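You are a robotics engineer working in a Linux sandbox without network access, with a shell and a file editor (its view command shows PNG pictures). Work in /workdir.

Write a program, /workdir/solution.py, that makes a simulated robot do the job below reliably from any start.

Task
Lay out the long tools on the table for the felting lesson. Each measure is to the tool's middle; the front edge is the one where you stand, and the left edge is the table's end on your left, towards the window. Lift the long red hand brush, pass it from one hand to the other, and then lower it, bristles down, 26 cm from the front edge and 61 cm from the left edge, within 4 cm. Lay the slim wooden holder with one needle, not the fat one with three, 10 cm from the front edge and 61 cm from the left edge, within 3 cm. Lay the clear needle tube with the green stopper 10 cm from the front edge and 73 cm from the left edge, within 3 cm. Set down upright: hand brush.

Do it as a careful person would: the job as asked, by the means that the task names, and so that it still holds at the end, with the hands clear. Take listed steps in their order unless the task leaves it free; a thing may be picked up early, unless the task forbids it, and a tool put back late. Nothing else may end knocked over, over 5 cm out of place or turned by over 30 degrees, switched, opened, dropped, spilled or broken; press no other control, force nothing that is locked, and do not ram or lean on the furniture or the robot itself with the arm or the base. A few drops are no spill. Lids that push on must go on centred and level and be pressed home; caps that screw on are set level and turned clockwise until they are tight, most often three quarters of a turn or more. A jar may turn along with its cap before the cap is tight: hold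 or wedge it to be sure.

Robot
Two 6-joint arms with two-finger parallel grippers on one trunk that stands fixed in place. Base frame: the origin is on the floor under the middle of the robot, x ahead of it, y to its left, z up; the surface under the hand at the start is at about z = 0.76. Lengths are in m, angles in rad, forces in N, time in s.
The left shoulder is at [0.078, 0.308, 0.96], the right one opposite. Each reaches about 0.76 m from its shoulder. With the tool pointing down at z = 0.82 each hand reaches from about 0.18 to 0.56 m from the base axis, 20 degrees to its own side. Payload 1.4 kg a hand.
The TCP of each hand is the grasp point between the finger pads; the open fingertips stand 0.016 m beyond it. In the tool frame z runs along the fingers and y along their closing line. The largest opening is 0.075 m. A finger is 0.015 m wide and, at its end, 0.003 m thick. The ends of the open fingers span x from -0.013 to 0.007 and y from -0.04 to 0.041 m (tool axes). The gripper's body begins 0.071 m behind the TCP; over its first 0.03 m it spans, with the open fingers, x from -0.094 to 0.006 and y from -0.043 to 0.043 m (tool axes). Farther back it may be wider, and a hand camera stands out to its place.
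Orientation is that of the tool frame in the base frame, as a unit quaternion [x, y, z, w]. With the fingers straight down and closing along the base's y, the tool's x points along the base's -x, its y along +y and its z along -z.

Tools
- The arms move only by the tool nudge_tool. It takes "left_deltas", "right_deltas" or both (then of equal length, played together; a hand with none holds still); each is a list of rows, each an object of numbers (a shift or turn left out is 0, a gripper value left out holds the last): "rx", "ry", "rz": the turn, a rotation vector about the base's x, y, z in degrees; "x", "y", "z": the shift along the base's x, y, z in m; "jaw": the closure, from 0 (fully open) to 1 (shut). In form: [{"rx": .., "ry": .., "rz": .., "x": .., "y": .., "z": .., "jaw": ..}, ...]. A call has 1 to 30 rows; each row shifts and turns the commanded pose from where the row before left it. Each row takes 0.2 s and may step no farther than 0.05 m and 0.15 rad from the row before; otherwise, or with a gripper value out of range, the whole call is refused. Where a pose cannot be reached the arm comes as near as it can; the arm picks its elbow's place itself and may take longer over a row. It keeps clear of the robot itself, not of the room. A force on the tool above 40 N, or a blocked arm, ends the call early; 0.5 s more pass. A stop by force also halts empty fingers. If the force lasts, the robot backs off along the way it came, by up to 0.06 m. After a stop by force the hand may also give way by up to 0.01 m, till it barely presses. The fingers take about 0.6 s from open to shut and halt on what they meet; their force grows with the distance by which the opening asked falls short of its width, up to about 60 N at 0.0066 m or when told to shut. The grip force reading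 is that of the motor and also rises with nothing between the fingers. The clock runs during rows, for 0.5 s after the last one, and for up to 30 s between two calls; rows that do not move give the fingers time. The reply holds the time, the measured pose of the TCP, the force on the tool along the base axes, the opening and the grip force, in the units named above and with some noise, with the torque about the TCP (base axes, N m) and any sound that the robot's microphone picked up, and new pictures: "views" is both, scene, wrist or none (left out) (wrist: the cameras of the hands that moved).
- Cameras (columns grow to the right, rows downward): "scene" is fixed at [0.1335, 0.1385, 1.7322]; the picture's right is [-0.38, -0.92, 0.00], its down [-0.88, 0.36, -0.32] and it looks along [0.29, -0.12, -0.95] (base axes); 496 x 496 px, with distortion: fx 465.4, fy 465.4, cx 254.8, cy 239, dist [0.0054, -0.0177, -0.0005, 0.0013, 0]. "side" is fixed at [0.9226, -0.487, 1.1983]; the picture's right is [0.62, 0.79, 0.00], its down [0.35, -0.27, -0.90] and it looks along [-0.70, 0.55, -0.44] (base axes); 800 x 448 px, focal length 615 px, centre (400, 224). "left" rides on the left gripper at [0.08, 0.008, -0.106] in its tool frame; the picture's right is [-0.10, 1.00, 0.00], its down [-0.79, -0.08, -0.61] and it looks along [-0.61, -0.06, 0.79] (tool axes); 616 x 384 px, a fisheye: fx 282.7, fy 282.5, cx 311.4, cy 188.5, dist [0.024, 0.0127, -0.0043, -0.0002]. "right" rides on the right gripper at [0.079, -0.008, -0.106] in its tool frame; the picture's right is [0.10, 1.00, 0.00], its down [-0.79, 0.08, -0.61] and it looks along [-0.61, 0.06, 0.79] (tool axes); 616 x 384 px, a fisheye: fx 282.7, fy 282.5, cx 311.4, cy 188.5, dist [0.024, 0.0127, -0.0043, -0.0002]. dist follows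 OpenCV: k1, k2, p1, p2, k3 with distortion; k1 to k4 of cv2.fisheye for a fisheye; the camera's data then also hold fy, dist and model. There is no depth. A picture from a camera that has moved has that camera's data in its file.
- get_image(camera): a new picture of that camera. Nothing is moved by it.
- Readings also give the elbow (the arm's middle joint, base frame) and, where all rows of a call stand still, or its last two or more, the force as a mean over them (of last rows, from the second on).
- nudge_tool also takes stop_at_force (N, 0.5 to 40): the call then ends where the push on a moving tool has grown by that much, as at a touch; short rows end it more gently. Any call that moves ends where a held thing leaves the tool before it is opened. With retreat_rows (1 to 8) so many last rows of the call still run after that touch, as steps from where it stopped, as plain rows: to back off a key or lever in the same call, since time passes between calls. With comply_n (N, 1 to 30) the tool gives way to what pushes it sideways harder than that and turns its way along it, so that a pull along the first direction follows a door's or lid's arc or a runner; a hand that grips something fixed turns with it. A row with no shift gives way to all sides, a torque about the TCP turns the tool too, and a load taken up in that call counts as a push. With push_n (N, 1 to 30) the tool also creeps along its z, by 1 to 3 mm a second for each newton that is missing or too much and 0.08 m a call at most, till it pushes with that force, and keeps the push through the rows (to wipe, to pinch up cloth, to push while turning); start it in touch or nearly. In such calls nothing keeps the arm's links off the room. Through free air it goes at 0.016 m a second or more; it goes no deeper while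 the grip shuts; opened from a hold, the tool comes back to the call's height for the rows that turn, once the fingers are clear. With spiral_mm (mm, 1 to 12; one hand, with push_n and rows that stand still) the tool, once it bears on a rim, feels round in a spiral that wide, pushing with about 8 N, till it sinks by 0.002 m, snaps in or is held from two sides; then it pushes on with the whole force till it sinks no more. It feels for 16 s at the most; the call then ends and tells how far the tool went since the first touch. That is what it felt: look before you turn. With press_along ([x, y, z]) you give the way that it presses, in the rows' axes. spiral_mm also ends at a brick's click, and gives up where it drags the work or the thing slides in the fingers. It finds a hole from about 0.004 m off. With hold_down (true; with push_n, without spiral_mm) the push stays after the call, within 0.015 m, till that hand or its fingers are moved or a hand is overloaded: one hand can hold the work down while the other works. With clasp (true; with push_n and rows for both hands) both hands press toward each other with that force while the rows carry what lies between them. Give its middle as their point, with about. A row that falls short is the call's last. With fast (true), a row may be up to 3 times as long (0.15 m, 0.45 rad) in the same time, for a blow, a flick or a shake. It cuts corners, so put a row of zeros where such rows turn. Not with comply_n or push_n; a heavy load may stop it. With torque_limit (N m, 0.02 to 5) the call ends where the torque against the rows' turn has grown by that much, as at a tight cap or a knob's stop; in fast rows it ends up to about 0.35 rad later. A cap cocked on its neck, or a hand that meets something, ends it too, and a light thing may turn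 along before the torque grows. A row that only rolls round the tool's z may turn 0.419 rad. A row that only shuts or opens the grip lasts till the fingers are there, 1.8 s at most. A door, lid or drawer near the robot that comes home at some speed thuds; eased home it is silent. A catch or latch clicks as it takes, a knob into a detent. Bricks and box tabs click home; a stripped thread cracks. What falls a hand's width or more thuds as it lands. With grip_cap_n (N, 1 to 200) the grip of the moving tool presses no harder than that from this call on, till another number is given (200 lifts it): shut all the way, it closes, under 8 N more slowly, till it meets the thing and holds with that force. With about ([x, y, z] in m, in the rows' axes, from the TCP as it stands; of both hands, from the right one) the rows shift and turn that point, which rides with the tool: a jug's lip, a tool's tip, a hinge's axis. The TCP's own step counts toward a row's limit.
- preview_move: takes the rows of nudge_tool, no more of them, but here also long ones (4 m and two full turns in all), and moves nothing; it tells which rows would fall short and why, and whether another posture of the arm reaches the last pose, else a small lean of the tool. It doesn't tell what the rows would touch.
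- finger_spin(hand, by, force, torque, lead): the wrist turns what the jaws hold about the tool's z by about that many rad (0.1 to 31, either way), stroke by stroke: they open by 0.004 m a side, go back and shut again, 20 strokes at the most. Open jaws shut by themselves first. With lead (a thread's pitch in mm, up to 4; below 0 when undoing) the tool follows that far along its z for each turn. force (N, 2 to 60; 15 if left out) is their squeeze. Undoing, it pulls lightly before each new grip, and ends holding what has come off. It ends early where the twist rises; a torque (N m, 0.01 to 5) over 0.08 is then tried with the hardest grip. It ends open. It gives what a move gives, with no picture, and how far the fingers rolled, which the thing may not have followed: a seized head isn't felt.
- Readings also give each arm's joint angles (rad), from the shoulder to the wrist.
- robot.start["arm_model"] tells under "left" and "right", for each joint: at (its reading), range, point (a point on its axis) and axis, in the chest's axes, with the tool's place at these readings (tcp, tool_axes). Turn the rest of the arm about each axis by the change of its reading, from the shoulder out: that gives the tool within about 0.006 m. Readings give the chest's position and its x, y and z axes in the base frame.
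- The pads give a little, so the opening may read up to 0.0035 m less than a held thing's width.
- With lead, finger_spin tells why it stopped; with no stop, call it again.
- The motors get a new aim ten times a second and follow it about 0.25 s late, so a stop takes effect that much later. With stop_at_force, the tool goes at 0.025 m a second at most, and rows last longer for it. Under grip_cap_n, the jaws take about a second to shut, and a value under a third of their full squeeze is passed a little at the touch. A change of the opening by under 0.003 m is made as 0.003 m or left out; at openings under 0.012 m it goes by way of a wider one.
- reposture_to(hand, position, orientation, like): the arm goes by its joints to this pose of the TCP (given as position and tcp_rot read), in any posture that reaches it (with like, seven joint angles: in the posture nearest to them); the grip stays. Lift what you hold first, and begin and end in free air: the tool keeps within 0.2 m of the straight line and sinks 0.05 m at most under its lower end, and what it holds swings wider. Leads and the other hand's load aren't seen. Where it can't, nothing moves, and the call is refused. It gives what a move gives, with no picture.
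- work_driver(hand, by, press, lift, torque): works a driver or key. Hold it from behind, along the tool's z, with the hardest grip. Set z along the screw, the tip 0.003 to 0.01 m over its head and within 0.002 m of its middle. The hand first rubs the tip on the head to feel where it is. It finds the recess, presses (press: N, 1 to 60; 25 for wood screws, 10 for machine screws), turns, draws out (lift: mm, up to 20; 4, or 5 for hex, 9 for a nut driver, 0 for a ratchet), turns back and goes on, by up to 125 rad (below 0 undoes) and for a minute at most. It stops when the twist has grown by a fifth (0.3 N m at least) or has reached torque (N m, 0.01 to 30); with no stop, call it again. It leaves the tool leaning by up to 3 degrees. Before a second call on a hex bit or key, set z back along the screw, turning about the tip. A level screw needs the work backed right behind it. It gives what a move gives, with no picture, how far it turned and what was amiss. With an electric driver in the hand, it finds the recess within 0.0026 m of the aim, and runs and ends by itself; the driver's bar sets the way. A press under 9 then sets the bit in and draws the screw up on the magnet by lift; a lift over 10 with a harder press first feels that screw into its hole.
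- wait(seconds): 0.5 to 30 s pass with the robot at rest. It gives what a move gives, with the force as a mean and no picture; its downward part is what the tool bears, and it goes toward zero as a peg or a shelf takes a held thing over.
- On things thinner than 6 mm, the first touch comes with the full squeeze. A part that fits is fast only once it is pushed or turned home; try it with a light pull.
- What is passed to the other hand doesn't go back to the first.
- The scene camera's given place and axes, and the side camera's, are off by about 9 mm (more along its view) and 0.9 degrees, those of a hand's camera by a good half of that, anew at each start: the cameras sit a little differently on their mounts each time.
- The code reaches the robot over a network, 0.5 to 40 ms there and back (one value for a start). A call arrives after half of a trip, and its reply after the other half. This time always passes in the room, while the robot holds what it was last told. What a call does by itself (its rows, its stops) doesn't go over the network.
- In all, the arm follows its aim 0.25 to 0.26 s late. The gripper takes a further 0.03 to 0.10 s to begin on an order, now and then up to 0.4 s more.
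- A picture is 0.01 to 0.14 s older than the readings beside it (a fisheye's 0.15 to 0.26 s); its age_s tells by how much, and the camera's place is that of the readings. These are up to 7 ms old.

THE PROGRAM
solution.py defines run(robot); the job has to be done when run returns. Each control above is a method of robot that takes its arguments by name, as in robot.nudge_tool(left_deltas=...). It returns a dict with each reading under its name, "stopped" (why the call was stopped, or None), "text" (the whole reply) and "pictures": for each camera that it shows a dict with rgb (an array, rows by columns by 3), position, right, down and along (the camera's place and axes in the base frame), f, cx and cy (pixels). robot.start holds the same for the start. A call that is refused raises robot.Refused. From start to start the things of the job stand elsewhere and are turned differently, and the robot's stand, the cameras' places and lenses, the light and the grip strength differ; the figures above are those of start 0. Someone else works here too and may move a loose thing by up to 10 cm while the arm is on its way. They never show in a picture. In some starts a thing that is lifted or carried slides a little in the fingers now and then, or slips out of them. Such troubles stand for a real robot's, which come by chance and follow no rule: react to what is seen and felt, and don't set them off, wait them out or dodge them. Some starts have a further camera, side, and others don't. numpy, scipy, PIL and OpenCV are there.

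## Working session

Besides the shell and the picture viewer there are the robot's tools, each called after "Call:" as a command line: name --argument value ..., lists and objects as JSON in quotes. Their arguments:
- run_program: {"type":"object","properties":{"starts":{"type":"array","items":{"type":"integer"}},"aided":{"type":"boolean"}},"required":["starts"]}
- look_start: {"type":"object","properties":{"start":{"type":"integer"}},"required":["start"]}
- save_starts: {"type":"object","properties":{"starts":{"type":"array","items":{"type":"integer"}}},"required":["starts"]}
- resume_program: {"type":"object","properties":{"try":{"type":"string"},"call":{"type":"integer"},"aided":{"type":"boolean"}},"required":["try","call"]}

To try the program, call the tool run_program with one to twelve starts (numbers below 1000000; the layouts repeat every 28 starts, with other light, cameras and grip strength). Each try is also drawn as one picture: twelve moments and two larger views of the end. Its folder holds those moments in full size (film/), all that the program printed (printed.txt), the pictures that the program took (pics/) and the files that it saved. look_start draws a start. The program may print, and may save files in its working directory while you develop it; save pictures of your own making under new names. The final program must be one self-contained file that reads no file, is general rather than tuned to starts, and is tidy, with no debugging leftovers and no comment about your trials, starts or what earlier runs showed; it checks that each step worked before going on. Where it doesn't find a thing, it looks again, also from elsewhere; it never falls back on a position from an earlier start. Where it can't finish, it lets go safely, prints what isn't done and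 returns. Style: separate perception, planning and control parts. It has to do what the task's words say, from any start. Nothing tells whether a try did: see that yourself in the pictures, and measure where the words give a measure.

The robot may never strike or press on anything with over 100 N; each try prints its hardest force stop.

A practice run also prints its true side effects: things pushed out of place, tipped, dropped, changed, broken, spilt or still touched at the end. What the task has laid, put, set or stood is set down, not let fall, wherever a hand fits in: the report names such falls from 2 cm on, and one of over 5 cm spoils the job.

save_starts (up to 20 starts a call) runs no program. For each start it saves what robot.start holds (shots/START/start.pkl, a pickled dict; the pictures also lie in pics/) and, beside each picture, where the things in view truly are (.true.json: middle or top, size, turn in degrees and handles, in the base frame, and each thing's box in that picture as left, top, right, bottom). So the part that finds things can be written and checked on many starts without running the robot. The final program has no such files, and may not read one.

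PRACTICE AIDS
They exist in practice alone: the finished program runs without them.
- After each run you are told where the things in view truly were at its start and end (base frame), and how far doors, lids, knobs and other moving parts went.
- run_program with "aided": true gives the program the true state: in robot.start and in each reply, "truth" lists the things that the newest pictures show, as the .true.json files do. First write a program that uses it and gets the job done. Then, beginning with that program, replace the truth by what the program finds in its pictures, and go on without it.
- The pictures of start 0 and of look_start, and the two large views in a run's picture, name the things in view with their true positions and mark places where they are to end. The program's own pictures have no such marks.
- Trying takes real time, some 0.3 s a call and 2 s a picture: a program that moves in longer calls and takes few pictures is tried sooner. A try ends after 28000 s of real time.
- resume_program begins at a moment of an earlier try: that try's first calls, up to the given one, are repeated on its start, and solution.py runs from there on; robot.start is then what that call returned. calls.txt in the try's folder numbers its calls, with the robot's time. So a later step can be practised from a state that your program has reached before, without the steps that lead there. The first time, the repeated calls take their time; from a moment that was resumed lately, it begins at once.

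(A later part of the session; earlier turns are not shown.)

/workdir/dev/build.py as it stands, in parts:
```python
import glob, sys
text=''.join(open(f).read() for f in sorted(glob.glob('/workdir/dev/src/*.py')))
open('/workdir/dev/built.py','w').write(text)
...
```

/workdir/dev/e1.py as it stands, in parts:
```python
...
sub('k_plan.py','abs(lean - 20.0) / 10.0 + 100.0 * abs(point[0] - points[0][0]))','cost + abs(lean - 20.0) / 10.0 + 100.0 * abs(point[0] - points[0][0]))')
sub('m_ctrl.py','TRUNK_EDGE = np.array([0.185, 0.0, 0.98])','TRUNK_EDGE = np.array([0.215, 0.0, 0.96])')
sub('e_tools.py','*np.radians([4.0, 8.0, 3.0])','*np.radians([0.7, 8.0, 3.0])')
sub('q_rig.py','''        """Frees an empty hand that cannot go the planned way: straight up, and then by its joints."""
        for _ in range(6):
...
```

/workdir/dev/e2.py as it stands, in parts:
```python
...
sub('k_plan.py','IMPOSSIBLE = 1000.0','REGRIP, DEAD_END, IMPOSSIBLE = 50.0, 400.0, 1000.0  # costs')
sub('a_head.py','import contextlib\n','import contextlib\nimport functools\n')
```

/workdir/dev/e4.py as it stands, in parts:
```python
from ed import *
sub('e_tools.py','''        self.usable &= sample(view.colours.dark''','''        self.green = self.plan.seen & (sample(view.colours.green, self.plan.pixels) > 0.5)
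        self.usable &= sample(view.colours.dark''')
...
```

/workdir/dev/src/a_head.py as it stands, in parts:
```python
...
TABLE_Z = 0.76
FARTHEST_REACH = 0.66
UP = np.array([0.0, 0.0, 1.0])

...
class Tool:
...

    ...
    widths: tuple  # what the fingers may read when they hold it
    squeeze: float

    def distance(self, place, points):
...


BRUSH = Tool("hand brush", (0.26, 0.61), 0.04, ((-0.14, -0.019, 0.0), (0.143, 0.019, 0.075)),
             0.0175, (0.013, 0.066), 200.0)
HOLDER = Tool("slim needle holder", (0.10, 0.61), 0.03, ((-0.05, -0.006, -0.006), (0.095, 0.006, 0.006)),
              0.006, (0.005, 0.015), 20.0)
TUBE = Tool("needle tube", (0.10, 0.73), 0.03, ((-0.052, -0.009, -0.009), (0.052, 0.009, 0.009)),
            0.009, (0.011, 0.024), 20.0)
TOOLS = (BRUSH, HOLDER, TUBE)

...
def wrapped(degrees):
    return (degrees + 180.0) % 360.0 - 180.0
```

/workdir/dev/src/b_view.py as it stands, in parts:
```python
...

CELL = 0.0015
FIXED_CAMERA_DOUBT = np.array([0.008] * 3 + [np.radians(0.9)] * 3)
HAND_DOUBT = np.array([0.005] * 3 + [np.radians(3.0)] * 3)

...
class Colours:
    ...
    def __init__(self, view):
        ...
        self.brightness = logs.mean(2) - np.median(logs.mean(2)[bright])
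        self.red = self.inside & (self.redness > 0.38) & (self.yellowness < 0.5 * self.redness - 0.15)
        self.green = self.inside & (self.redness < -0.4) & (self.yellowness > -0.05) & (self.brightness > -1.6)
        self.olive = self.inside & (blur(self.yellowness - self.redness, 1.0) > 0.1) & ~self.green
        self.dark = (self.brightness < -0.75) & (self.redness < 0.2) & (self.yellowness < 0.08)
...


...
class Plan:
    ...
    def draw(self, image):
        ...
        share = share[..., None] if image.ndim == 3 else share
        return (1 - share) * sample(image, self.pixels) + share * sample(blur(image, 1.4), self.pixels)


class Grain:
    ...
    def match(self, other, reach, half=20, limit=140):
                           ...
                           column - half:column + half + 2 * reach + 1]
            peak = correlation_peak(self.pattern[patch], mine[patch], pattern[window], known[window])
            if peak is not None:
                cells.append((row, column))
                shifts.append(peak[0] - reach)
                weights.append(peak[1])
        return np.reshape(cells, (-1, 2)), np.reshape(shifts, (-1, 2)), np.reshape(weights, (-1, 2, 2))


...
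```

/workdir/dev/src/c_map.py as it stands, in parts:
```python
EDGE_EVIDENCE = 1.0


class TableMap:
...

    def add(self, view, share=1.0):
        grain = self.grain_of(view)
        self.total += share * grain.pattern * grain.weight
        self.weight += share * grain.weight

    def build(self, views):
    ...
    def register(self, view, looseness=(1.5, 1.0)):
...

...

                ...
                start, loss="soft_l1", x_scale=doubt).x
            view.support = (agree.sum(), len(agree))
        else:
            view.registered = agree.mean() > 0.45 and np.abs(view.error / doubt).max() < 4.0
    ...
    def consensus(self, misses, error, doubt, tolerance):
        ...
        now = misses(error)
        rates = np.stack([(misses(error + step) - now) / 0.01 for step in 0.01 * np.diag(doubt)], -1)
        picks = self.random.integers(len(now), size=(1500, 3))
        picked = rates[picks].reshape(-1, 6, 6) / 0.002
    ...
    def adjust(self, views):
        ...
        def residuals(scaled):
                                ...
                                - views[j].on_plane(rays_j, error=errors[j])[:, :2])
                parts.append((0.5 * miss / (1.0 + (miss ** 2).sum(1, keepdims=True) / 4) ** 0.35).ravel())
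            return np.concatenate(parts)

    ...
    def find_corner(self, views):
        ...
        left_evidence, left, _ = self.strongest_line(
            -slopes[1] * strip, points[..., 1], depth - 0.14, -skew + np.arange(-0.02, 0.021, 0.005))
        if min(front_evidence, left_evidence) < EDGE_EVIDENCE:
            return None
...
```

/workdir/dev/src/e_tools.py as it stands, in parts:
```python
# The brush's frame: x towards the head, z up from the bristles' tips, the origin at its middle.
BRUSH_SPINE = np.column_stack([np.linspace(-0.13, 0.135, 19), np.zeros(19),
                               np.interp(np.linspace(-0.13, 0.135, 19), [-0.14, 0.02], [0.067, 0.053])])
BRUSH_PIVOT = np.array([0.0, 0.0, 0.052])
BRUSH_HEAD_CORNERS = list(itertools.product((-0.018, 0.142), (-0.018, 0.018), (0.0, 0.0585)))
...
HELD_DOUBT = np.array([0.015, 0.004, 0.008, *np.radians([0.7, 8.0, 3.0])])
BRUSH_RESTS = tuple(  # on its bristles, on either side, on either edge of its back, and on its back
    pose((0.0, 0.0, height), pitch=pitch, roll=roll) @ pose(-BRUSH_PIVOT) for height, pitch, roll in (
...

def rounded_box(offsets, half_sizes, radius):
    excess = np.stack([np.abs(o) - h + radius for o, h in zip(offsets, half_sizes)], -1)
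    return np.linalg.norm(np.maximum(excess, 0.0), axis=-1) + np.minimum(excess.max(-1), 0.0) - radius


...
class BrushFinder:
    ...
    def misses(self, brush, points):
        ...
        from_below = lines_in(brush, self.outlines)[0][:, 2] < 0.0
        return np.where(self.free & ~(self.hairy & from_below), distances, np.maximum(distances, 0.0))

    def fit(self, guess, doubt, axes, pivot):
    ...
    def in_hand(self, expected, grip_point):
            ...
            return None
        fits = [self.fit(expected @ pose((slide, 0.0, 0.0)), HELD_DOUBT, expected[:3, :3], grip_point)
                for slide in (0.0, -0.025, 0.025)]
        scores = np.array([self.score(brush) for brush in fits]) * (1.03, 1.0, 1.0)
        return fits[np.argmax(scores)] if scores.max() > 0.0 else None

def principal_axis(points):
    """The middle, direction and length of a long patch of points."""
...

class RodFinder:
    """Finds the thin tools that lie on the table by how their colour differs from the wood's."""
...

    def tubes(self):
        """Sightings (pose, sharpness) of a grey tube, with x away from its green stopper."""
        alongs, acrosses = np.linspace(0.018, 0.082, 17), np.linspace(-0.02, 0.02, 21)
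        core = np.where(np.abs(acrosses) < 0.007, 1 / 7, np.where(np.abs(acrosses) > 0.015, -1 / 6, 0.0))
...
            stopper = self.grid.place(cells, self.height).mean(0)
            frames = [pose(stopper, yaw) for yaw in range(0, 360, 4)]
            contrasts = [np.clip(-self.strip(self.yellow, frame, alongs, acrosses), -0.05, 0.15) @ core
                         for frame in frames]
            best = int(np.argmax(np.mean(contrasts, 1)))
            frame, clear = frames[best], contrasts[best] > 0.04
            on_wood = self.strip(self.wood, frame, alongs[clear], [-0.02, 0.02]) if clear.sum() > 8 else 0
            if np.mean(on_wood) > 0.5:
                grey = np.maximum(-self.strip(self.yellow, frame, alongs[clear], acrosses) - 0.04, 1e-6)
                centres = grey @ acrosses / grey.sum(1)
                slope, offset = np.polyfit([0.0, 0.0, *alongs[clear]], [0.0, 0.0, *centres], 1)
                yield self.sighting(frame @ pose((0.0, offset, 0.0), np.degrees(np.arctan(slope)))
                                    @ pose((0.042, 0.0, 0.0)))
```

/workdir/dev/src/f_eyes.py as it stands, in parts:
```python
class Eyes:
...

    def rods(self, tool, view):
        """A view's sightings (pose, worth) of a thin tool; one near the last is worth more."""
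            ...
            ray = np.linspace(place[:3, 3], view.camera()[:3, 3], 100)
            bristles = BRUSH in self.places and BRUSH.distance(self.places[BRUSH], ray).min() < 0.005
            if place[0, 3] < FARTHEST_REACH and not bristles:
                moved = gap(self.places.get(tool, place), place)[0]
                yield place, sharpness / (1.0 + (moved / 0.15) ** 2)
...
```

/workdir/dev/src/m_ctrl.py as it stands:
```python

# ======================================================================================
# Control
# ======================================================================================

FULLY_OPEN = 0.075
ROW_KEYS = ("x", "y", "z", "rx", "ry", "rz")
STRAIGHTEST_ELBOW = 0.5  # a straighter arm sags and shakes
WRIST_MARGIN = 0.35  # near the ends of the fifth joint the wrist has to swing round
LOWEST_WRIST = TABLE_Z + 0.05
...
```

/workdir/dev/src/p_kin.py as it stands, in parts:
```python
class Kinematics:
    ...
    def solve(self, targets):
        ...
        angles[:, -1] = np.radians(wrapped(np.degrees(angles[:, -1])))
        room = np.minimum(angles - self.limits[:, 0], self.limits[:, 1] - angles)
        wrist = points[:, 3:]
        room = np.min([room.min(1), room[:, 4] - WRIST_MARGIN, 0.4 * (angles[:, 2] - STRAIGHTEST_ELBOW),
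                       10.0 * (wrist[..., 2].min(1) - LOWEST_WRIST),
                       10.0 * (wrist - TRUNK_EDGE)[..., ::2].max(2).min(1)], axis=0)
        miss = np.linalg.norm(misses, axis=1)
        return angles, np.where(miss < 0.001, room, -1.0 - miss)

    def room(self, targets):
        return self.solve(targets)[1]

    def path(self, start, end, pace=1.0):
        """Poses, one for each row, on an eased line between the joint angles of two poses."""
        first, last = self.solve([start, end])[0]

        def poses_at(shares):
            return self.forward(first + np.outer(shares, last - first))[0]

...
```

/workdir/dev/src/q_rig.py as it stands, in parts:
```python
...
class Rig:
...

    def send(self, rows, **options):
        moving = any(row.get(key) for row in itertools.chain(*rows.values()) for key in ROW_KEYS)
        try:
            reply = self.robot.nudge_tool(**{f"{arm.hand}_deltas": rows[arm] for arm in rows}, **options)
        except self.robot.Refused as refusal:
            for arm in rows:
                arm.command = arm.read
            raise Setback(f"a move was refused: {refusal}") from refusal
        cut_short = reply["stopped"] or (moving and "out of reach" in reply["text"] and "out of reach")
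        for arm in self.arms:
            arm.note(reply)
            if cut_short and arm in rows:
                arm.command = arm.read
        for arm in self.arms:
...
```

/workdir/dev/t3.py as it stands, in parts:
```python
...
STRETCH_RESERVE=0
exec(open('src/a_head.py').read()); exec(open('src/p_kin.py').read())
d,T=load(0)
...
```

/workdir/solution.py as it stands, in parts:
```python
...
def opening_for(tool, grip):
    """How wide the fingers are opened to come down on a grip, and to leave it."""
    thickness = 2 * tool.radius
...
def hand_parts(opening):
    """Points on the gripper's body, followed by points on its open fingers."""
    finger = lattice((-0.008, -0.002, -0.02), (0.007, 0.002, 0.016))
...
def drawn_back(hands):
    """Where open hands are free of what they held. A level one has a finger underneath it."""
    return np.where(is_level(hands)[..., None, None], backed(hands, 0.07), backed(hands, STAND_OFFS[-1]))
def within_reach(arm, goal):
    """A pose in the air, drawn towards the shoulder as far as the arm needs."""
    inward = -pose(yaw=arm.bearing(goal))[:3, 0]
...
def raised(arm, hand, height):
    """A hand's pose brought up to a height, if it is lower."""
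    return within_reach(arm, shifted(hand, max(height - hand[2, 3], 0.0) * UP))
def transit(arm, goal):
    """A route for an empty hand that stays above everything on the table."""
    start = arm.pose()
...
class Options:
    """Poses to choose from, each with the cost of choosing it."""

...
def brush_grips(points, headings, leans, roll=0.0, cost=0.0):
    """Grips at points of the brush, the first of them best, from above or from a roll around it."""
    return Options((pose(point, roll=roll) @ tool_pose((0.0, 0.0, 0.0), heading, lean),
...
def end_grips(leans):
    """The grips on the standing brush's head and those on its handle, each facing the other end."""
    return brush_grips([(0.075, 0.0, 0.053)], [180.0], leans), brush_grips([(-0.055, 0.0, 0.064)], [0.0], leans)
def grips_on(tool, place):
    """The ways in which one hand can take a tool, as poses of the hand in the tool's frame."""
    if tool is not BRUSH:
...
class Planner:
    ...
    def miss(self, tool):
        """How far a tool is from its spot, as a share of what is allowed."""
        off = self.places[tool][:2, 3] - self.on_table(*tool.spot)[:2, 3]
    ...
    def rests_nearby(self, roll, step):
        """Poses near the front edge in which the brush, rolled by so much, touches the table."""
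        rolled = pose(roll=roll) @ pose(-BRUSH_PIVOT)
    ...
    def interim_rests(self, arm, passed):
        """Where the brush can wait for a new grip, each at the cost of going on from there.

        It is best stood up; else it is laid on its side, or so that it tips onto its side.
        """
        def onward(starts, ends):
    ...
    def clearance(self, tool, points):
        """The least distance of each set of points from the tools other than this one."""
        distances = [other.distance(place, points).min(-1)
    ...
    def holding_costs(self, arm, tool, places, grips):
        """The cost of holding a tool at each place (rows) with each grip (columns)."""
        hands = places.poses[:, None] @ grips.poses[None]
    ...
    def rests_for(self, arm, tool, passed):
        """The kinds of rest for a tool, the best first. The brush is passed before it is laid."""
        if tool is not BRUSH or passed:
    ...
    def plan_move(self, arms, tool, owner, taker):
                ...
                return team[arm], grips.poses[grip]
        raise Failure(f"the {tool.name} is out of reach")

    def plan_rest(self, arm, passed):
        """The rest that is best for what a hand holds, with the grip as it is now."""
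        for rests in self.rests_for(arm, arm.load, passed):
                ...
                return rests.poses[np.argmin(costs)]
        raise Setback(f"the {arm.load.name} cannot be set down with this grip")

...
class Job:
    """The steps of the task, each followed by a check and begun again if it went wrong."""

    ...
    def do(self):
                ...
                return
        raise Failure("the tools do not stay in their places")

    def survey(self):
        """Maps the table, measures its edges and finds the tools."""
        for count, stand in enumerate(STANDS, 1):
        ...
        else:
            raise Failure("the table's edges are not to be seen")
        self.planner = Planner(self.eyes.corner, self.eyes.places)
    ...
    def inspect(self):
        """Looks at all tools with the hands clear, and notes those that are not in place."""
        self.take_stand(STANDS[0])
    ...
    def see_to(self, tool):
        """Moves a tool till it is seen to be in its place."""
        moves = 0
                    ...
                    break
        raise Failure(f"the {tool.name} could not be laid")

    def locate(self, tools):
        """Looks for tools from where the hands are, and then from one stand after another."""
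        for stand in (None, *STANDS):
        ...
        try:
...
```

```bash
cd /workdir/dev; git init -q . 2>/dev/null; python t14.py | sed 's/ [0-9.]*$//' > plan_before.txt; rm -rf .git
cat > src/k_plan.py <<'EOF'
# ==================================================================================================
# Planning: routes, grips and rests
# ==================================================================================================

FULLY_OPEN = 0.075
STAND_OFFS = (0.09, 0.045)  # how far back from a grip the hand stops to look
TRANSIT_Z = TABLE_Z + 0.15
LOW_LIFT, HIGH_LIFT, HIGHEST_LIFT = 0.04, 0.10, 0.14
PASSING_LEANS = (22.0, 29.0, 36.0)  # degrees by which two hands on the brush lean apart
TRUNK_FRONT = 0.15
WORK_DEPTH = 0.34  # the strip along the front edge in which the brush may wait
REGRIP, DEAD_END, IMPOSSIBLE = 50.0, 400.0, 1000.0  # costs

# Pairs of poses (left, right) from which the hands overlook the table. They rest at the first.
STANDS = (
    (tool_pose((0.27, 0.46, 1.0), 0.0, 2.0), tool_pose((0.27, -0.40, 1.0), 0.0, 2.0)),
    (tool_pose((0.39, 0.54, 1.0), 0.0, 10.0), tool_pose((0.41, -0.22, 1.0), 0.0, 10.0)),
    (tool_pose((0.36, 0.22, 1.02), 0.0, 12.0), tool_pose((0.28, -0.06, 1.0), 0.0, 5.0)),
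    (tool_pose((0.36, 0.42, 0.98), 45.0, 12.0), tool_pose((0.36, -0.34, 0.98), 60.0, 12.0)),
    (tool_pose((0.36, 0.16, 0.98), -60.0, 12.0), tool_pose((0.36, -0.20, 0.98), -45.0, 12.0)),
)

# The gripper's body with its camera, and the end of one finger, in the tool frame.
HAND_BODY = np.vstack([lattice((-0.094, -0.045, -0.10), (0.006, 0.045, -0.071), 0.025),
                       lattice((0.02, -0.025, -0.13), (0.10, 0.025, -0.09), 0.025)])
FINGER = lattice((-0.008, -0.002, -0.02), (0.007, 0.002, 0.016))


def hand_parts(opening):
    """Points on the gripper's body, followed by points on its open fingers."""
    half = (0.0, opening / 2, 0.0)
    return np.vstack([HAND_BODY, FINGER - half, FINGER + half])


def opening_for(tool, grip):
    """How wide the fingers are opened to come down on a grip, and to leave it."""
    thickness = 2 * tool.radius
    if tool is BRUSH and abs(grip[2, 1]) > 0.7:
        return FULLY_OPEN
    if tool is BRUSH:
        thickness = 0.019 if grip[0, 3] < 0.0 else np.abs(grip[1:3, 1]) @ (0.035, 0.058)
    return min(thickness + 0.027, FULLY_OPEN)


def is_level(hands):
    """Whether hands point sideways rather than down."""
    return hands[..., 2, 2] > -0.6


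def backed(hands, distance):
    return hands @ pose((0.0, 0.0, -distance))


def drawn_back(hands):
    """Where open hands are free of what they held. A level one has a finger underneath it."""
    level = is_level(hands)[..., None, None]
    return np.where(level, backed(hands, 0.07), backed(hands, STAND_OFFS[-1]))


def within_reach(arm, goal):
    """A pose in the air, drawn towards the shoulder as far as the arm needs."""
    inward = -pose(yaw=arm.bearing(goal))[:3, 0]
    choices = [shifted(goal, pull * inward) for pull in np.arange(0.0, 0.15, 0.005)]
    room = arm.kinematics.room([arm.reading_for(choice) for choice in choices])
    return choices[np.argmax(np.minimum(room, 0.06))]


def raised(arm, hand, height):
    """A hand's pose brought up to a height, if it is lower."""
    return within_reach(arm, shifted(hand, max(height - hand[2, 3], 0.0) * UP))


def transit(arm, goal):
    """A route for an empty hand that stays above everything on the table."""
    start = arm.pose()
    distance, angle = gap(start, goal)
    if distance < 0.08 and angle < 20.0:
        return [goal]
    height = TRANSIT_Z + (0.1 if is_level(start) else 0.0)
    return [raised(arm, end, height) for end in (start, goal) if end[2, 3] < height - 0.02] + [goal]


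class Options:
    """Poses to choose from, each with the cost of choosing it."""

    def __init__(self, pairs):
        self.poses, self.costs = map(np.array, zip(*pairs))

    @classmethod
    def only(cls, frame):
        return cls([(frame, 0.0)])

    def __add__(self, other):
        return Options([*zip(self.poses, self.costs), *zip(other.poses, other.costs)])


def rod_grips(tool):
    """Grips from above on a thin tool, with the fingertips' lower corner on the table."""
    grips = []
    for lean, heading, slide in itertools.product((10, 17, 24, 31, 38), (0.0, 180.0),
                                                  (-0.003, -0.022, 0.016)):
        angle = np.radians(lean)
        height = 0.016 * np.cos(angle) + 0.007 * np.sin(angle) - tool.radius
        grips.append((tool_pose((slide, 0.0, height), heading, lean),
                      3.0 * angle + 100.0 * abs(slide + 0.003)))
    return Options(grips)


def brush_grips(points, headings, leans, roll=0.0, cost=0.0):
    """Grips at points of the brush, the first of them best, from above or from a roll around it."""
    return Options((pose(point, roll=roll) @ tool_pose((0.0, 0.0, 0.0), heading, lean),
                    cost + abs(lean - 20.0) / 10.0 + 100.0 * abs(point[0] - points[0][0]))
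                   for point, heading, lean in itertools.product(points, headings, leans))


def end_grips(leans):
    """The grips on the standing brush's head and those on its handle, each facing the other end."""
    return (brush_grips([(0.075, 0.0, 0.053)], [180.0], leans),
            brush_grips([(-0.055, 0.0, 0.064)], [0.0], leans))


def grips_on(tool, place):
    """The ways in which one hand can take a tool, as poses of the hand in the tool's frame."""
    if tool is not BRUSH:
        return rod_grips(tool)
    headings, leans = (0.0, 180.0), (10, 22, 34)
    if is_upright(place):
        head, handle = end_grips(leans)
        others = [(x, 0.0, 0.053 if x > 0.0 else 0.064)
                  for x in (0.02, 0.075, -0.055, 0.12, -0.095)]
        return head + handle + brush_grips(others, headings, leans, cost=8.0)
    if place[2, 2] < -0.7:  # on its back
        return brush_grips([(x, 0.0, 0.02) for x in (0.045, 0.005, 0.11)], headings, leans, 180.0)
    # On its side. The handle is taken facing the head, so that the bristles do not blind the
    # hand's camera while it stands the brush up.
    side = np.sign(place[2, 1])
    handle = [(x, 0.003 * side, 0.062) for x in (-0.04, -0.075)]
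    across = [(x, 0.005 * side, 0.029) for x in (0.045, 0.005, 0.11)]
    return (brush_grips(handle, [0.0], leans, -90.0 * side)
            + brush_grips(across, headings, leans, -90.0 * side, cost=8.0))


@dataclass
class Handover:
    """Which hand takes the brush how, and the brush's pose in the air where they meet."""

    giver: "Arm"
    giver_grip: np.ndarray
    meeting: np.ndarray
    taker: "Arm"
    taker_grip: np.ndarray


class Planner:
    """Chooses hands, grips and rests: within the arms' reach, and clear of the other tools."""

    def __init__(self, corner, places):
        self.corner, self.places = corner, places

    def on_table(self, from_front, from_left, heading=0.0, height=0.0):
        return self.corner @ pose((from_front, -from_left, height), heading)

    def miss(self, tool):
        """How far a tool is from its spot, as a share of what is allowed."""
        off = self.places[tool][:2, 3] - self.on_table(*tool.spot)[:2, 3]
        return np.linalg.norm(off) / tool.tolerance

    def rests_at_spot(self, tool):
        """The brush is best laid along the front edge; the thin tools point away from it."""
        front, left = tool.spot
        height = 0.0 if tool is BRUSH else tool.radius
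        rests = []
        for heading, short in itertools.product(range(-180, 180, 10), (0.0, 0.01)):
            off_edge = abs(abs(heading) - 90.0)
            skew = {BRUSH: 1.5 * off_edge, HOLDER: abs(heading), TUBE: 90.0 - off_edge}[tool] / 30.0
            rests.append((self.on_table(front - short, left, heading, height),
                          min(skew ** 2, 5.0 + skew) + 400.0 * short))
        return Options(rests)

    def rests_nearby(self, roll, step):
        """Poses near the front edge in which the brush, rolled by so much, touches the table."""
        rolled = pose(roll=roll) @ pose(-BRUSH_PIVOT)
        height = -apply(rolled, BRUSH_HEAD_CORNERS)[:, 2].min()
        spots = itertools.product(np.arange(0.14, 0.30, step), np.arange(0.46, 0.77, step),
                                  range(0, 360, 20))
        return Options((self.on_table(front, left, heading, height) @ rolled, 0.0)
                       for front, left, heading in spots
                       if front + 0.15 * abs(np.cos(np.radians(heading))) < WORK_DEPTH)

    @functools.cache
    def interim_rests(self, arm, passed):
        """Where the brush can wait for a new grip, each at the cost of going on from there.

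        It is best stood up; else it is laid on its side, or so that it tips onto its side.
        """
        def onward(starts, grips, ends):
            costs = self.moving_costs(arm, BRUSH, starts, grips, ends).min(1)
            return REGRIP + np.minimum(costs, DEAD_END)

        standing, final = self.rests_nearby(0.0, 0.05), self.rests_at_spot(BRUSH)
        head, handle = end_grips(PASSING_LEANS)
        standing.costs = onward(standing, head + handle, final)
        rests = standing
        for side in (1.0, -1.0):
            lying, tipping = (self.rests_nearby(roll * side, 0.1) for roll in (90.0, 120.0))
            lying.costs = onward(lying, grips_on(BRUSH, lying.poses[0]),
                                 standing + final if passed else standing)
            tipping.costs = REGRIP + lying.costs
            rests = rests + lying + tipping
        return rests

    def rests_for(self, arm, tool, passed):
        """The kinds of rest for a tool, the best first. The brush is passed before it is laid."""
        if tool is not BRUSH or passed:
            yield self.rests_at_spot(tool)
        if tool is BRUSH:
            yield self.interim_rests(arm, passed)

    def clearance(self, tool, points):
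        """The least distance of each set of points from the tools other than this one."""
        distances = [other.distance(place, points).min(-1)
                     for other, place in self.places.items() if other is not tool]
        return np.min(distances + [np.ones(points.shape[:-2])], axis=0)

    def holding_costs(self, arm, tool, places, grips):
        """The cost of holding a tool at each place (rows) with each grip (columns)."""
        hands = places.poses[:, None] @ grips.poses[None]
        parts = np.array([hand_parts(opening_for(tool, grip)) for grip in grips.poses])
        points = parts @ hands[..., :3, :3].swapaxes(-1, -2) + hands[..., None, :3, 3]
        heights = points[..., 2] - TABLE_Z
        usable = ((heights[..., :len(HAND_BODY)].min(-1) > 0.014) & (heights.min(-1) > -0.004)
                  & (points[..., 0].min(-1) > TRUNK_FRONT) & (hands[..., 2, 2] < 0.03))
        room = np.full(usable.shape, -1.0)
        if usable.any():
            readings = np.array([arm.reading_for(hand) for hand in hands[usable]])
            room[usable] = np.minimum(arm.kinematics.room(readings),
                                      arm.kinematics.room(drawn_back(readings)))
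        bulk = np.array([apply(place, lattice(*tool.box)) for place in places.poses])
        clearance = np.minimum(self.clearance(tool, points), self.clearance(tool, bulk)[:, None])
        strain = np.where(room > 0.0, 10.0 * np.maximum(1.0 - room / 0.2, 0.0) ** 2, IMPOSSIBLE)
        crowding = 20.0 * np.maximum(1.0 - clearance / 0.02, 0.0) ** 2 + 80.0 * (clearance < 0.002)
        crossing = 15.0 * np.maximum(-arm.side * hands[..., 1, 3] - 0.08, 0.0)
        twisting = 5.0 * np.maximum(hands[..., 0, 0], 0.0) + 3.0 * hands[..., 2, 1] ** 2
        return places.costs[:, None] + strain + crowding + crossing + twisting

    def moving_costs(self, arm, tool, starts, grips, ends):
        """The cost of moving a tool from each start (rows) with each grip (columns) to an end."""
        return (self.holding_costs(arm, tool, starts, grips) + grips.costs
                + self.holding_costs(arm, tool, ends, grips).min(0))

    def plan_move(self, arms, tool, owner, taker):
        """The hand and the grip with which to move a tool. Its owner, if any, comes first."""
        here, grips = Options.only(self.places[tool]), grips_on(tool, self.places[tool])
        for team, limit in ([owner] if owner else arms, DEAD_END), (arms, IMPOSSIBLE):
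            costs = np.array([np.min([self.moving_costs(arm, tool, here, grips, rests)[0]
                                      for rests in self.rests_for(arm, tool, arm is taker)], axis=0)
                              for arm in team])
            if costs.min() < limit:
                row, column = np.unravel_index(np.argmin(costs), costs.shape)
                return team[row], grips.poses[column]
        raise Failure(f"the {tool.name} is out of reach")

    def plan_rest(self, arm, passed):
        """The rest that is best for what a hand holds, with the grip as it is now."""
        for rests in self.rests_for(arm, arm.load, passed):
            costs = self.holding_costs(arm, arm.load, rests, Options.only(arm.grip))[:, 0]
            if costs.min() < IMPOSSIBLE:
                return rests.poses[np.argmin(costs)]
        raise Setback(f"the {arm.load.name} cannot be set down with this grip")

    def meetings(self, heading):
        """Poses in the air, between the arms, at which the brush may change hands."""
        choices = itertools.product((0.18, 0.14, 0.10), (0.56, 0.61, 0.66), (0, -15, 15))
        return Options((self.on_table(front, left, heading + skew, HIGH_LIFT),
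                        40.0 * (0.18 - front) + abs(skew) / 15.0) for front, left, skew in choices)

    def plan_handover(self, pairs):
        """The best way to take the standing brush to its spot by a giver and a taker, or None."""
        here, rests = Options.only(self.places[BRUSH]), self.rests_at_spot(BRUSH)
        head, handle = end_grips(PASSING_LEANS)
        best, least = None, IMPOSSIBLE
        for (giver, taker), (given, taken, heading) in itertools.product(
                pairs, ((head, handle, 90.0), (handle, head, -90.0))):
            meetings = self.meetings(giver.side * heading)
            giving = self.moving_costs(giver, BRUSH, meetings, given, here)
            taking = self.moving_costs(taker, BRUSH, meetings, taken, rests)
            costs = giving.min(1) + taking.min(1) - meetings.costs
            row = np.argmin(costs)
            if costs[row] < least:
                least = costs[row]
                best = Handover(giver, given.poses[giving[row].argmin()], meetings.poses[row],
                                taker, taken.poses[taking[row].argmin()])
        return best

    def plan_lift(self, arm, rest):
        """The least height above its rest at which a load clears the table and the other tools."""
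        parts = np.vstack([HAND_BODY, apply(inverse(arm.grip), lattice(*arm.load.box))])
        goal = rest @ arm.grip
        for lift in (HIGH_LIFT,) if arm.load is BRUSH else (LOW_LIFT, HIGH_LIFT):
            start, end = (arm.reading_for(raised(arm, hand, goal[2, 3] + lift))
                          for hand in (arm.pose(), goal))
            swept = np.array([apply(disturbed(hand, arm.error(hand)), parts)
                              for hand in arm.kinematics.path(start, end)])
            if (self.clearance(arm.load, swept).min() > 0.015
                    and swept[..., 2].min() > TABLE_Z + lift / 3):
                return lift
        return HIGHEST_LIFT
EOF
cat > src/s_job.py <<'EOF'
# ==================================================================================================
# The job
# ==================================================================================================

ATTEMPTS = 12
AIMED_MISS, ACCEPTED_MISS = 0.35, 0.7  # shares of a tool's tolerance


class Job:
    """The steps of the task, each followed by a check and begun again if it went wrong."""

    def __init__(self, robot):
        self.rig = Rig(robot)
        self.eyes = Eyes(self.rig)
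        self.planner = None
        self.giver = None  # the hand that first lifted the brush
        self.taker = None  # the hand that it was passed to
        self.lifted = set()  # the tools that were taken and have not been set down since
        self.undone = list(TOOLS)

    def do(self):
        self.survey()
        for _ in range(3):
            for tool in list(self.undone):
                self.see_to(tool)
                self.undone.remove(tool)
            self.inspect()
            if not self.undone:
                return
        raise Failure("the tools do not stay in their places")

    # Looking

    def survey(self):
        """Maps the table, measures its edges and finds the tools."""
        for count, stand in enumerate(STANDS, 1):
            self.take_stand(stand)
            self.eyes.collect()
            if count >= 3 and self.eyes.make_map():
                break
        else:
            raise Failure("the table's edges are not to be seen")
        self.planner = Planner(self.eyes.corner, self.eyes.places)
        self.search(TOOLS)

    def search(self, tools):
        """Looks for tools from where the hands are, and then from one stand after another."""
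        for stand in (None, *STANDS):
            if stand is not None:
                self.take_stand(stand)
            views = self.eyes.look(self.rig.arms, scene=True)
            tools = [tool for tool in tools if not self.eyes.find(tool, views)]
            if not tools:
                return
        for tool in tools:
            self.eyes.forget(tool)

    def inspect(self):
        """Looks at all tools with the hands clear, and notes those that are not in place."""
        self.take_stand(STANDS[0])
        self.search(TOOLS)
        self.undone = [tool for tool in TOOLS if not self.is_laid(tool, ACCEPTED_MISS)]

    def is_laid(self, tool, miss):
        if tool not in self.eyes.places or tool in self.lifted:
            return False
        if tool is BRUSH and (self.taker is None or not is_upright(self.eyes.places[BRUSH])):
            return False
        return self.planner.miss(tool) < miss

    def check_grip(self, arm):
        """Measures anew how the brush sits in a hand."""
        grip = self.eyes.grip_on_brush(arm, self.eyes.look(self.rig.arms, scene=True))
        if grip is not None:
            arm.grip = grip

    # Moving the tools

    def see_to(self, tool):
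        """Moves a tool till it is seen to be in its place."""
        moves = 0
        for attempt in range(ATTEMPTS):
            with self.recovery():
                if attempt > 0 or tool not in self.eyes.places:
                    self.search([tool])
                if tool not in self.eyes.places:
                    raise Failure(f"the {tool.name} is not to be seen")
                if self.is_laid(tool, AIMED_MISS if moves < 2 else ACCEPTED_MISS):
                    return
                if tool is BRUSH:
                    self.move_brush()
                else:
                    self.move(tool)
                moves += 1
        raise Failure(f"the {tool.name} could not be laid")

    def move_brush(self):
        """Lifts, passes and lowers the brush; where it cannot be passed, first makes it ready."""
        if self.taker is None and is_upright(self.eyes.places[BRUSH]):
            givers = self.rig.arms if self.giver is None else [self.giver]
            plan = self.planner.plan_handover([(giver, self.rig.other(giver)) for giver in givers])
            if plan is not None:
                self.pick_up(plan.giver, BRUSH, plan.giver_grip)
                self.hand_over(plan)
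                self.set_down(plan.taker)
                return
        self.move(BRUSH, self.taker or self.giver)

    def move(self, tool, owner=None):
        """Moves a tool with one hand: with the one whose turn it is, if that can do it."""
        arm, grip = self.planner.plan_move(self.rig.arms, tool, owner, self.taker)
        if tool is BRUSH and arm is not self.taker:
            self.taker = None
        self.pick_up(arm, tool, grip)
        self.set_down(arm)

    def pick_up(self, arm, tool, grip):
        """Comes down on a tool in stages, looking at each, and shuts the fingers on it."""
        self.park(self.rig.other(arm))
        for stand_off in STAND_OFFS:
            self.aim(arm, tool, grip, stand_off)
        place = self.eyes.places[tool]
        self.rig.open(arm, opening_for(tool, grip))
        if self.rig.lower(arm, place @ grip, patience=2) > 0.008:
            raise Setback(f"the fingers do not get down beside the {tool.name}")
        # The fingers centre the tool along their closing line; any other miss stays in the grip.
        off = (inverse(place) @ arm.pose())[:3, 3] - grip[:3, 3]
        self.rig.shut(arm, tool, shifted(grip, off - (off @ grip[:3, 1]) * grip[:3, 1]))
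        self.lifted.add(tool)
        if tool is BRUSH and self.giver is None:
            self.giver = arm

    def aim(self, arm, tool, grip, stand_off):
        """Brings a hand in line with a grip, by what its own camera shows."""
        for _ in range(3):
            before = self.eyes.places[tool]
            self.rig.move({arm: transit(arm, within_reach(arm, backed(before @ grip, stand_off)))})
            if not self.eyes.find(tool, self.eyes.look([arm])):
                self.eyes.forget(tool)
                raise Setback(f"the {tool.name} is not where it was seen")
            distance, angle = gap(before, self.eyes.places[tool])
            if distance > 0.03 or angle > 20.0:
                raise Setback(f"the {tool.name} lies otherwise than it was seen")
            if distance < 0.012 and angle < 6.0:
                return

    def hand_over(self, plan):
        """Lifts the brush to where the hands meet, and opens the first once the second holds it."""
        giver, taker = plan.giver, plan.taker
        meeting = plan.meeting @ giver.grip
        self.rig.move({giver: [raised(giver, giver.pose(), meeting[2, 3]), meeting]})
        for stand_off in STAND_OFFS:
            goal = backed(giver.load_pose() @ plan.taker_grip, stand_off)
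            self.rig.move({taker: [within_reach(taker, goal)]})
            self.check_grip(giver)
        self.rig.settle(taker, giver.load_pose() @ plan.taker_grip)
        try:
            self.rig.shut(taker, BRUSH, plan.taker_grip)
        finally:
            if taker.load is not None:
                self.taker, giver.load = taker, None
        self.rig.open(giver)
        self.back_off(giver)
        self.check_grip(taker)
        self.park(giver)

    def set_down(self, arm):
        """Carries what a hand holds to its rest, lowers it onto the table and lets go of it."""
        tool = arm.load
        rest = self.planner.plan_rest(arm, self.taker is not None)
        goal = rest @ arm.grip
        height = goal[2, 3] + self.planner.plan_lift(arm, rest)
        above = raised(arm, goal, goal[2, 3] + (0.055 if tool is BRUSH else LOW_LIFT))
        self.rig.move({arm: [raised(arm, arm.pose(), height), raised(arm, goal, height), above]})
        if tool is BRUSH:
            self.check_grip(arm)
            self.rig.lower(arm, shifted(rest @ arm.grip, -0.003 * UP), patience=2)
        else:
            self.eyes.look([arm])  # measures the hand's true pose anew
            self.rig.lower(arm, shifted(goal, 0.0015 * UP), patience=1)
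        self.eyes.places[tool] = rest
        self.leave(arm)

    def set_down_here(self, arm):
        """Lowers what a hand holds straight down, as it is, and lets go of it."""
        points = np.vstack([apply(arm.load_pose(), lattice(*arm.load.box)),
                            apply(arm.pose(), hand_parts(arm.width))])
        self.rig.lower(arm, shifted(arm.pose(), (TABLE_Z - points[:, 2].min()) * UP), patience=2)
        self.eyes.places[arm.load] = arm.load_pose()
        self.leave(arm)

    # Moving the empty hands

    def leave(self, arm):
        self.lifted.discard(arm.load)
        self.rig.release(arm, opening_for(arm.load, arm.grip))
        self.back_off(arm)
        self.rig.open(arm)
        if is_level(arm.pose()):
            self.park(arm)

    def back_off(self, arm):
        route = [drawn_back(arm.pose())]
        if not is_level(arm.pose()):
            route.append(within_reach(arm, backed(arm.pose(), STAND_OFFS[0])))
        self.rig.move({arm: route})

    def take_stand(self, stand):
        with self.recovery():
            self.rig.roam(dict(zip(self.rig.arms, stand)))

    def park(self, arm):
        if gap(arm.pose(), arm.berth)[0] > 0.03:
            self.rig.roam({arm: arm.berth})

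    def clear(self, arm):
        if arm.pose()[2, 3] < TRANSIT_Z + 0.04:
            self.rig.open(arm, min(arm.width + 0.01, FULLY_OPEN))
            self.back_off(arm)
        self.rig.open(arm)
        self.park(arm)

    # Recovering

    @contextlib.contextmanager
    def recovery(self):
        """Ends the steps inside at a setback, with both hands empty and out of the way."""
        try:
            yield
        except Setback as setback:
            print(f"Setback: {setback}.")
            self.let_go()
            if any(arm.load for arm in self.rig.arms):
                raise Failure("a hand cannot set its load down") from setback

    def let_go(self):
        """Takes the empty hands away, and then those that have first to set something down."""
        for arm in sorted(self.rig.arms, key=lambda arm: arm.load is not None):
            for set_down in (self.set_down, self.set_down, self.set_down_here, self.set_down_here):
                if arm.load is not None:
                    self.attempt(set_down, arm)
            if arm.load is None and not self.attempt(self.clear, arm):
                self.attempt(self.rig.withdraw, arm)

    @staticmethod
    def attempt(step, arm):
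        """Tells whether a step with a hand went well."""
        try:
            step(arm)
        except Setback as setback:
            print(f"While clearing the {arm.hand} hand: {setback}.")
            return False
        return True


def run(robot):
    job = Job(robot)
    try:
        job.do()
        print("Done: all three tools were seen in their places.")
    except Failure as failure:
        job.let_go()
        print(f"Stopped: {failure}. Not done: {', '.join(tool.name for tool in job.undone)}.")
EOF
cat > e7.py <<'EOF'
from ed import *
import os,re,glob
S='/workdir/dev/src/'
sub('a_head.py','''BRUSH = Tool("hand brush", (0.26, 0.61), 0.04, ((-0.14, -0.019, 0.0), (0.143, 0.019, 0.075)),
             0.0175, (0.013, 0.066), 200.0)
HOLDER = Tool("slim needle holder", (0.10, 0.61), 0.03, ((-0.05, -0.006, -0.006), (0.095, 0.006, 0.006)),
              0.006, (0.005, 0.015), 20.0)
TUBE = Tool("needle tube", (0.10, 0.73), 0.03, ((-0.052, -0.009, -0.009), (0.052, 0.009, 0.009)),
            0.009, (0.011, 0.024), 20.0)
''','''BRUSH = Tool("hand brush", spot=(0.26, 0.61), tolerance=0.04,
             box=((-0.14, -0.019, 0.0), (0.143, 0.019, 0.075)),
             radius=0.0175, widths=(0.013, 0.066), squeeze=200.0)
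HOLDER = Tool("slim needle holder", spot=(0.10, 0.61), tolerance=0.03,
              box=((-0.05, -0.006, -0.006), (0.095, 0.006, 0.006)),
              radius=0.006, widths=(0.005, 0.015), squeeze=20.0)
TUBE = Tool("needle tube", spot=(0.10, 0.73), tolerance=0.03,
            box=((-0.052, -0.009, -0.009), (0.052, 0.009, 0.009)),
            radius=0.009, widths=(0.011, 0.024), squeeze=20.0)
''')
sub('a_head.py','    squeeze: float\n','    squeeze: float  # the cap on the grip, in N\n')
sub('a_head.py','FARTHEST_REACH = 0.66\n','FARTHEST_REACH = 0.66  # things beyond it are none of the job\'s\n')
sub('a_head.py','''    return (degrees + 180.0) % 360.0 - 180.0
''','''    return (degrees + 180.0) % 360.0 - 180.0


def lattice(low, high, step=0.015):
    """Points that fill a box."""
    axes = [np.linspace(a, b, int((b - a) / step) + 2) for a, b in zip(low, high)]
    return np.stack(np.meshgrid(*axes), -1).reshape(-1, 3)


def principal_axis(points):
    """The middle, direction and length of a long patch of points."""
    way = np.linalg.svd(points - points.mean(0), full_matrices=False)[2][0]
    along = (points - points.mean(0)) @ way
    return points.mean(0) + way * (along.max() + along.min()) / 2, way, np.ptp(along)
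''')
between('e_tools.py','def principal_axis','class RodFinder','')
sub('b_view.py','''        self.red = self.inside & (self.redness > 0.38) & (self.yellowness < 0.5 * self.redness - 0.15)
        self.green = self.inside & (self.redness < -0.4) & (self.yellowness > -0.05) & (self.brightness > -1.6)
''','''        self.red = (self.inside & (self.redness > 0.38)
                    & (self.yellowness < 0.5 * self.redness - 0.15))
        self.green = (self.inside & (self.redness < -0.4) & (self.yellowness > -0.05)
                      & (self.brightness > -1.6))
''')
sub('b_view.py','''        return (1 - share) * sample(image, self.pixels) + share * sample(blur(image, 1.4), self.pixels)
''','''        sharp, smooth = sample(image, self.pixels), sample(blur(image, 1.4), self.pixels)
        return (1 - share) * sharp + share * smooth
''')
sub('b_view.py','''            peak = correlation_peak(self.pattern[patch], mine[patch], pattern[window], known[window])
''','''            peak = correlation_peak(self.pattern[patch], mine[patch],
                                    pattern[window], known[window])
''')
sub('b_view.py','''        return np.reshape(cells, (-1, 2)), np.reshape(shifts, (-1, 2)), np.reshape(weights, (-1, 2, 2))
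''','''        return (np.reshape(cells, (-1, 2)), np.reshape(shifts, (-1, 2)),
                np.reshape(weights, (-1, 2, 2)))
''')
sub('b_view.py','CELL = 0.0015\n','CELL = 0.0015\nEDGE_EVIDENCE = 1.0  # the least sum of brightness slopes that counts as an edge of the table\n')
sub('b_view.py','FIXED_CAMERA_DOUBT =','# A doubt is the likely error of a pose: three shifts and three turns.\nFIXED_CAMERA_DOUBT =')
sub('c_map.py','EDGE_EVIDENCE = 1.0\n','')
sub('c_map.py','            view.support = (agree.sum(), len(agree))\n','')
sub('c_map.py','''        rates = np.stack([(misses(error + step) - now) / 0.01 for step in 0.01 * np.diag(doubt)], -1)
''','''        rates = np.stack([misses(error + step) - now for step in 0.01 * np.diag(doubt)], -1) / 0.01
''')
sub('c_map.py','''                parts.append((0.5 * miss / (1.0 + (miss ** 2).sum(1, keepdims=True) / 4) ** 0.35).ravel())
''','''                damping = (1.0 + (miss ** 2).sum(1, keepdims=True) / 4) ** 0.35
                parts.append((0.5 * miss / damping).ravel())
''')
sub('c_map.py','''            -slopes[1] * strip, points[..., 1], depth - 0.14, -skew + np.arange(-0.02, 0.021, 0.005))
''','''            -slopes[1] * strip, points[..., 1], depth - 0.14, np.linspace(-0.02, 0.02, 9) - skew)
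''')
sub('c_map.py','''    def add(self, view, share=1.0):
        grain = self.grain_of(view)
        self.total += share * grain.pattern * grain.weight
        self.weight += share * grain.weight
''','''    def add(self, view):
        grain = self.grain_of(view)
        self.total += grain.pattern * grain.weight
        self.weight += grain.weight
''')
sub('e_tools.py','''BRUSH_SPINE = np.column_stack([np.linspace(-0.13, 0.135, 19), np.zeros(19),
                               np.interp(np.linspace(-0.13, 0.135, 19), [-0.14, 0.02], [0.067, 0.053])])
''','''BRUSH_SPINE = np.array([(x, 0.0, np.interp(x, [-0.14, 0.02], [0.067, 0.053]))
                        for x in np.linspace(-0.13, 0.135, 19)])
''')
between('e_tools.py','BRUSH_RESTS = tuple(','\n\ndef rounded_box','''# How it can rest: on its bristles, on either side, on either edge of its back, and on its back.
BRUSH_RESTS = tuple(
    pose((0.0, 0.0, height), pitch=pitch, roll=roll) @ pose(-BRUSH_PIVOT)
    for height, pitch, roll in ((0.052, 0.0, 0.0), (0.018, 0.0, 90.0), (0.018, 0.0, -90.0),
                                (0.017, 2.3, 150.0), (0.017, 2.3, -150.0), (0.015, 3.4, 180.0)))
REST_ODDS = (1.0, 0.95, 0.95, 0.87, 0.87, 0.95)
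''')
sub('e_tools.py','''    excess = np.stack([np.abs(o) - h + radius for o, h in zip(offsets, half_sizes)], -1)
    return np.linalg.norm(np.maximum(excess, 0.0), axis=-1) + np.minimum(excess.max(-1), 0.0) - radius
''','''    """The signed distance from a box with round edges, at offsets from its middle."""
    excess = np.stack([np.abs(o) - h + radius for o, h in zip(offsets, half_sizes)], -1)
    outside = np.linalg.norm(np.maximum(excess, 0.0), axis=-1)
    return outside + np.minimum(excess.max(-1), 0.0) - radius
''')
sub('e_tools.py','''        return np.where(self.free & ~(self.hairy & from_below), distances, np.maximum(distances, 0.0))
''','''        unhidden = self.free & ~(self.hairy & from_below)
        return np.where(unhidden, distances, np.maximum(distances, 0.0))
''')
sub('e_tools.py','''        fits = [self.fit(expected @ pose((slide, 0.0, 0.0)), HELD_DOUBT, expected[:3, :3], grip_point)
                for slide in (0.0, -0.025, 0.025)]
''','''        guesses = [expected @ pose((slide, 0.0, 0.0)) for slide in (0.0, -0.025, 0.025)]
        fits = [self.fit(guess, HELD_DOUBT, expected[:3, :3], grip_point) for guess in guesses]
''')
between('e_tools.py','    def tubes(self):',None,'''    def tubes(self):
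        """Sightings (pose, sharpness) of a grey tube, with x away from its green stopper."""
        alongs, acrosses = np.linspace(0.018, 0.082, 17), np.linspace(-0.02, 0.02, 21)
        core_less_flanks = (np.abs(acrosses) < 0.007) / 7 - (np.abs(acrosses) > 0.015) / 6
        for cells in self.patches(grown(self.green, 1), (0.00008, 0.0012)):
            stopper = self.grid.place(cells, self.height).mean(0)
            frames = [pose(stopper, yaw) for yaw in range(0, 360, 4)]
            greys = -np.array([self.strip(self.yellow, f, alongs, acrosses) for f in frames])
            contrasts = np.clip(greys, -0.05, 0.15) @ core_less_flanks
            best = int(np.argmax(contrasts.mean(1)))
            frame, clear = frames[best], contrasts[best] > 0.04
            if clear.sum() <= 8:
                continue
            if self.strip(self.wood, frame, alongs[clear], [-0.02, 0.02]).mean() > 0.5:
                grey = np.maximum(greys[best, clear] - 0.04, 1e-6)
                centres = grey @ acrosses / grey.sum(1)
                slope, offset = np.polyfit([0.0, 0.0, *alongs[clear]], [0.0, 0.0, *centres], 1)
                axis = frame @ pose((0.0, offset, 0.0), np.degrees(np.arctan(slope)))
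                yield self.sighting(axis @ pose((0.042, 0.0, 0.0)))
''')
sub('f_eyes.py','''            bristles = BRUSH in self.places and BRUSH.distance(self.places[BRUSH], ray).min() < 0.005
            if place[0, 3] < FARTHEST_REACH and not bristles:
''','''            brush = self.places.get(BRUSH)
            is_brush = brush is not None and BRUSH.distance(brush, ray).min() < 0.005
            if place[0, 3] < FARTHEST_REACH and not is_brush:
''')
sub('f_eyes.py','''    def rods(self, tool, view):''','''    def forget(self, tool):
        self.places.pop(tool, None)

    def rods(self, tool, view):''')
sub('p_kin.py','''        room = np.minimum(angles - self.limits[:, 0], self.limits[:, 1] - angles)
        wrist = points[:, 3:]
        room = np.min([room.min(1), room[:, 4] - WRIST_MARGIN, 0.4 * (angles[:, 2] - STRAIGHTEST_ELBOW),
                       10.0 * (wrist[..., 2].min(1) - LOWEST_WRIST),
                       10.0 * (wrist - TRUNK_EDGE)[..., ::2].max(2).min(1)], axis=0)
        miss = np.linalg.norm(misses, axis=1)
        return angles, np.where(miss < 0.001, room, -1.0 - miss)
''','''        miss = np.linalg.norm(misses, axis=1)
        return angles, np.where(miss < 0.001, self.room_at(angles, points[:, 3:]), -1.0 - miss)

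    def room_at(self, angles, wrists):
        """The least of the margins of the joints, and of the wrist from the table and the trunk."""
        margins = np.minimum(angles - self.limits[:, 0], self.limits[:, 1] - angles)
        return np.min([margins.min(1),
                       margins[:, 4] - WRIST_MARGIN,
                       0.4 * (angles[:, 2] - STRAIGHTEST_ELBOW),
                       10.0 * (wrists[..., 2].min(1) - LOWEST_WRIST),
                       10.0 * (wrists - TRUNK_EDGE)[..., ::2].max(2).min(1)], axis=0)
''')
between('q_rig.py','    def send(self, rows','        for arm in self.arms:\n            arm.note','''    def send(self, rows, **options):
        """Plays rows; it is a setback if they are cut short or a load is lost on the way."""
        deltas = {f"{arm.hand}_deltas": rows[arm] for arm in rows}
        try:
            reply = self.robot.nudge_tool(**deltas, **options)
        except self.robot.Refused as refusal:
            for arm in rows:
                arm.command = arm.read
            raise Setback(f"a move was refused: {refusal}") from refusal
        moving = any(row.get(key) for row in itertools.chain(*rows.values()) for key in ROW_KEYS)
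        too_far = moving and "out of reach" in reply["text"]
        cut_short = reply["stopped"] or ("out of reach" if too_far else None)
''')
bar='# '+'='*98+'\n'
kin=open(S+'p_kin.py').read().strip('\n'); os.remove(S+'p_kin.py'); os.remove(S+'m_ctrl.py')
open(S+'h_kin.py','w').write(bar+'# Planning: the arms\' reach\n'+bar+'''
STRAIGHTEST_ELBOW = 0.5  # a straighter arm sags and shakes
WRIST_MARGIN = 0.35  # near the ends of the fifth joint the wrist has to swing round
LOWEST_WRIST = TABLE_Z + 0.05
TRUNK_EDGE = np.array([0.215, 0.0, 0.96])  # the wrist stays ahead of this or above it


'''+kin+'\n')
rig=open(S+'q_rig.py').read().strip('\n')
open(S+'q_rig.py','w').write(bar+'# Control\n'+bar+'\nROW_KEYS = ("x", "y", "z", "rx", "ry", "rz")\n\n\n'+rig+'\n')
for f in glob.glob(S+'*.py'):
    s=open(f).read().strip('\n')+'\n'; s=re.sub(r'(?m)^# =+$',bar.strip(),s); open(f,'w').write(s)
EOF
python e7.py; sed -i "s/^text=''.join/text='\\\\n\\\\n'.join/" build.py; python build.py final; awk 'length>100{print FNR": "$0}' ../solution.py; wc -l ../solution.py; python t14.py | sed 's/ [0-9.]*$//' > plan_after.txt; diff plan_before.txt plan_after.txt && echo same; grep -n "def tool(\|\.tool()" ../solution.py
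```

```text
1744 ../solution.py
same
196:    def tool(self):
```

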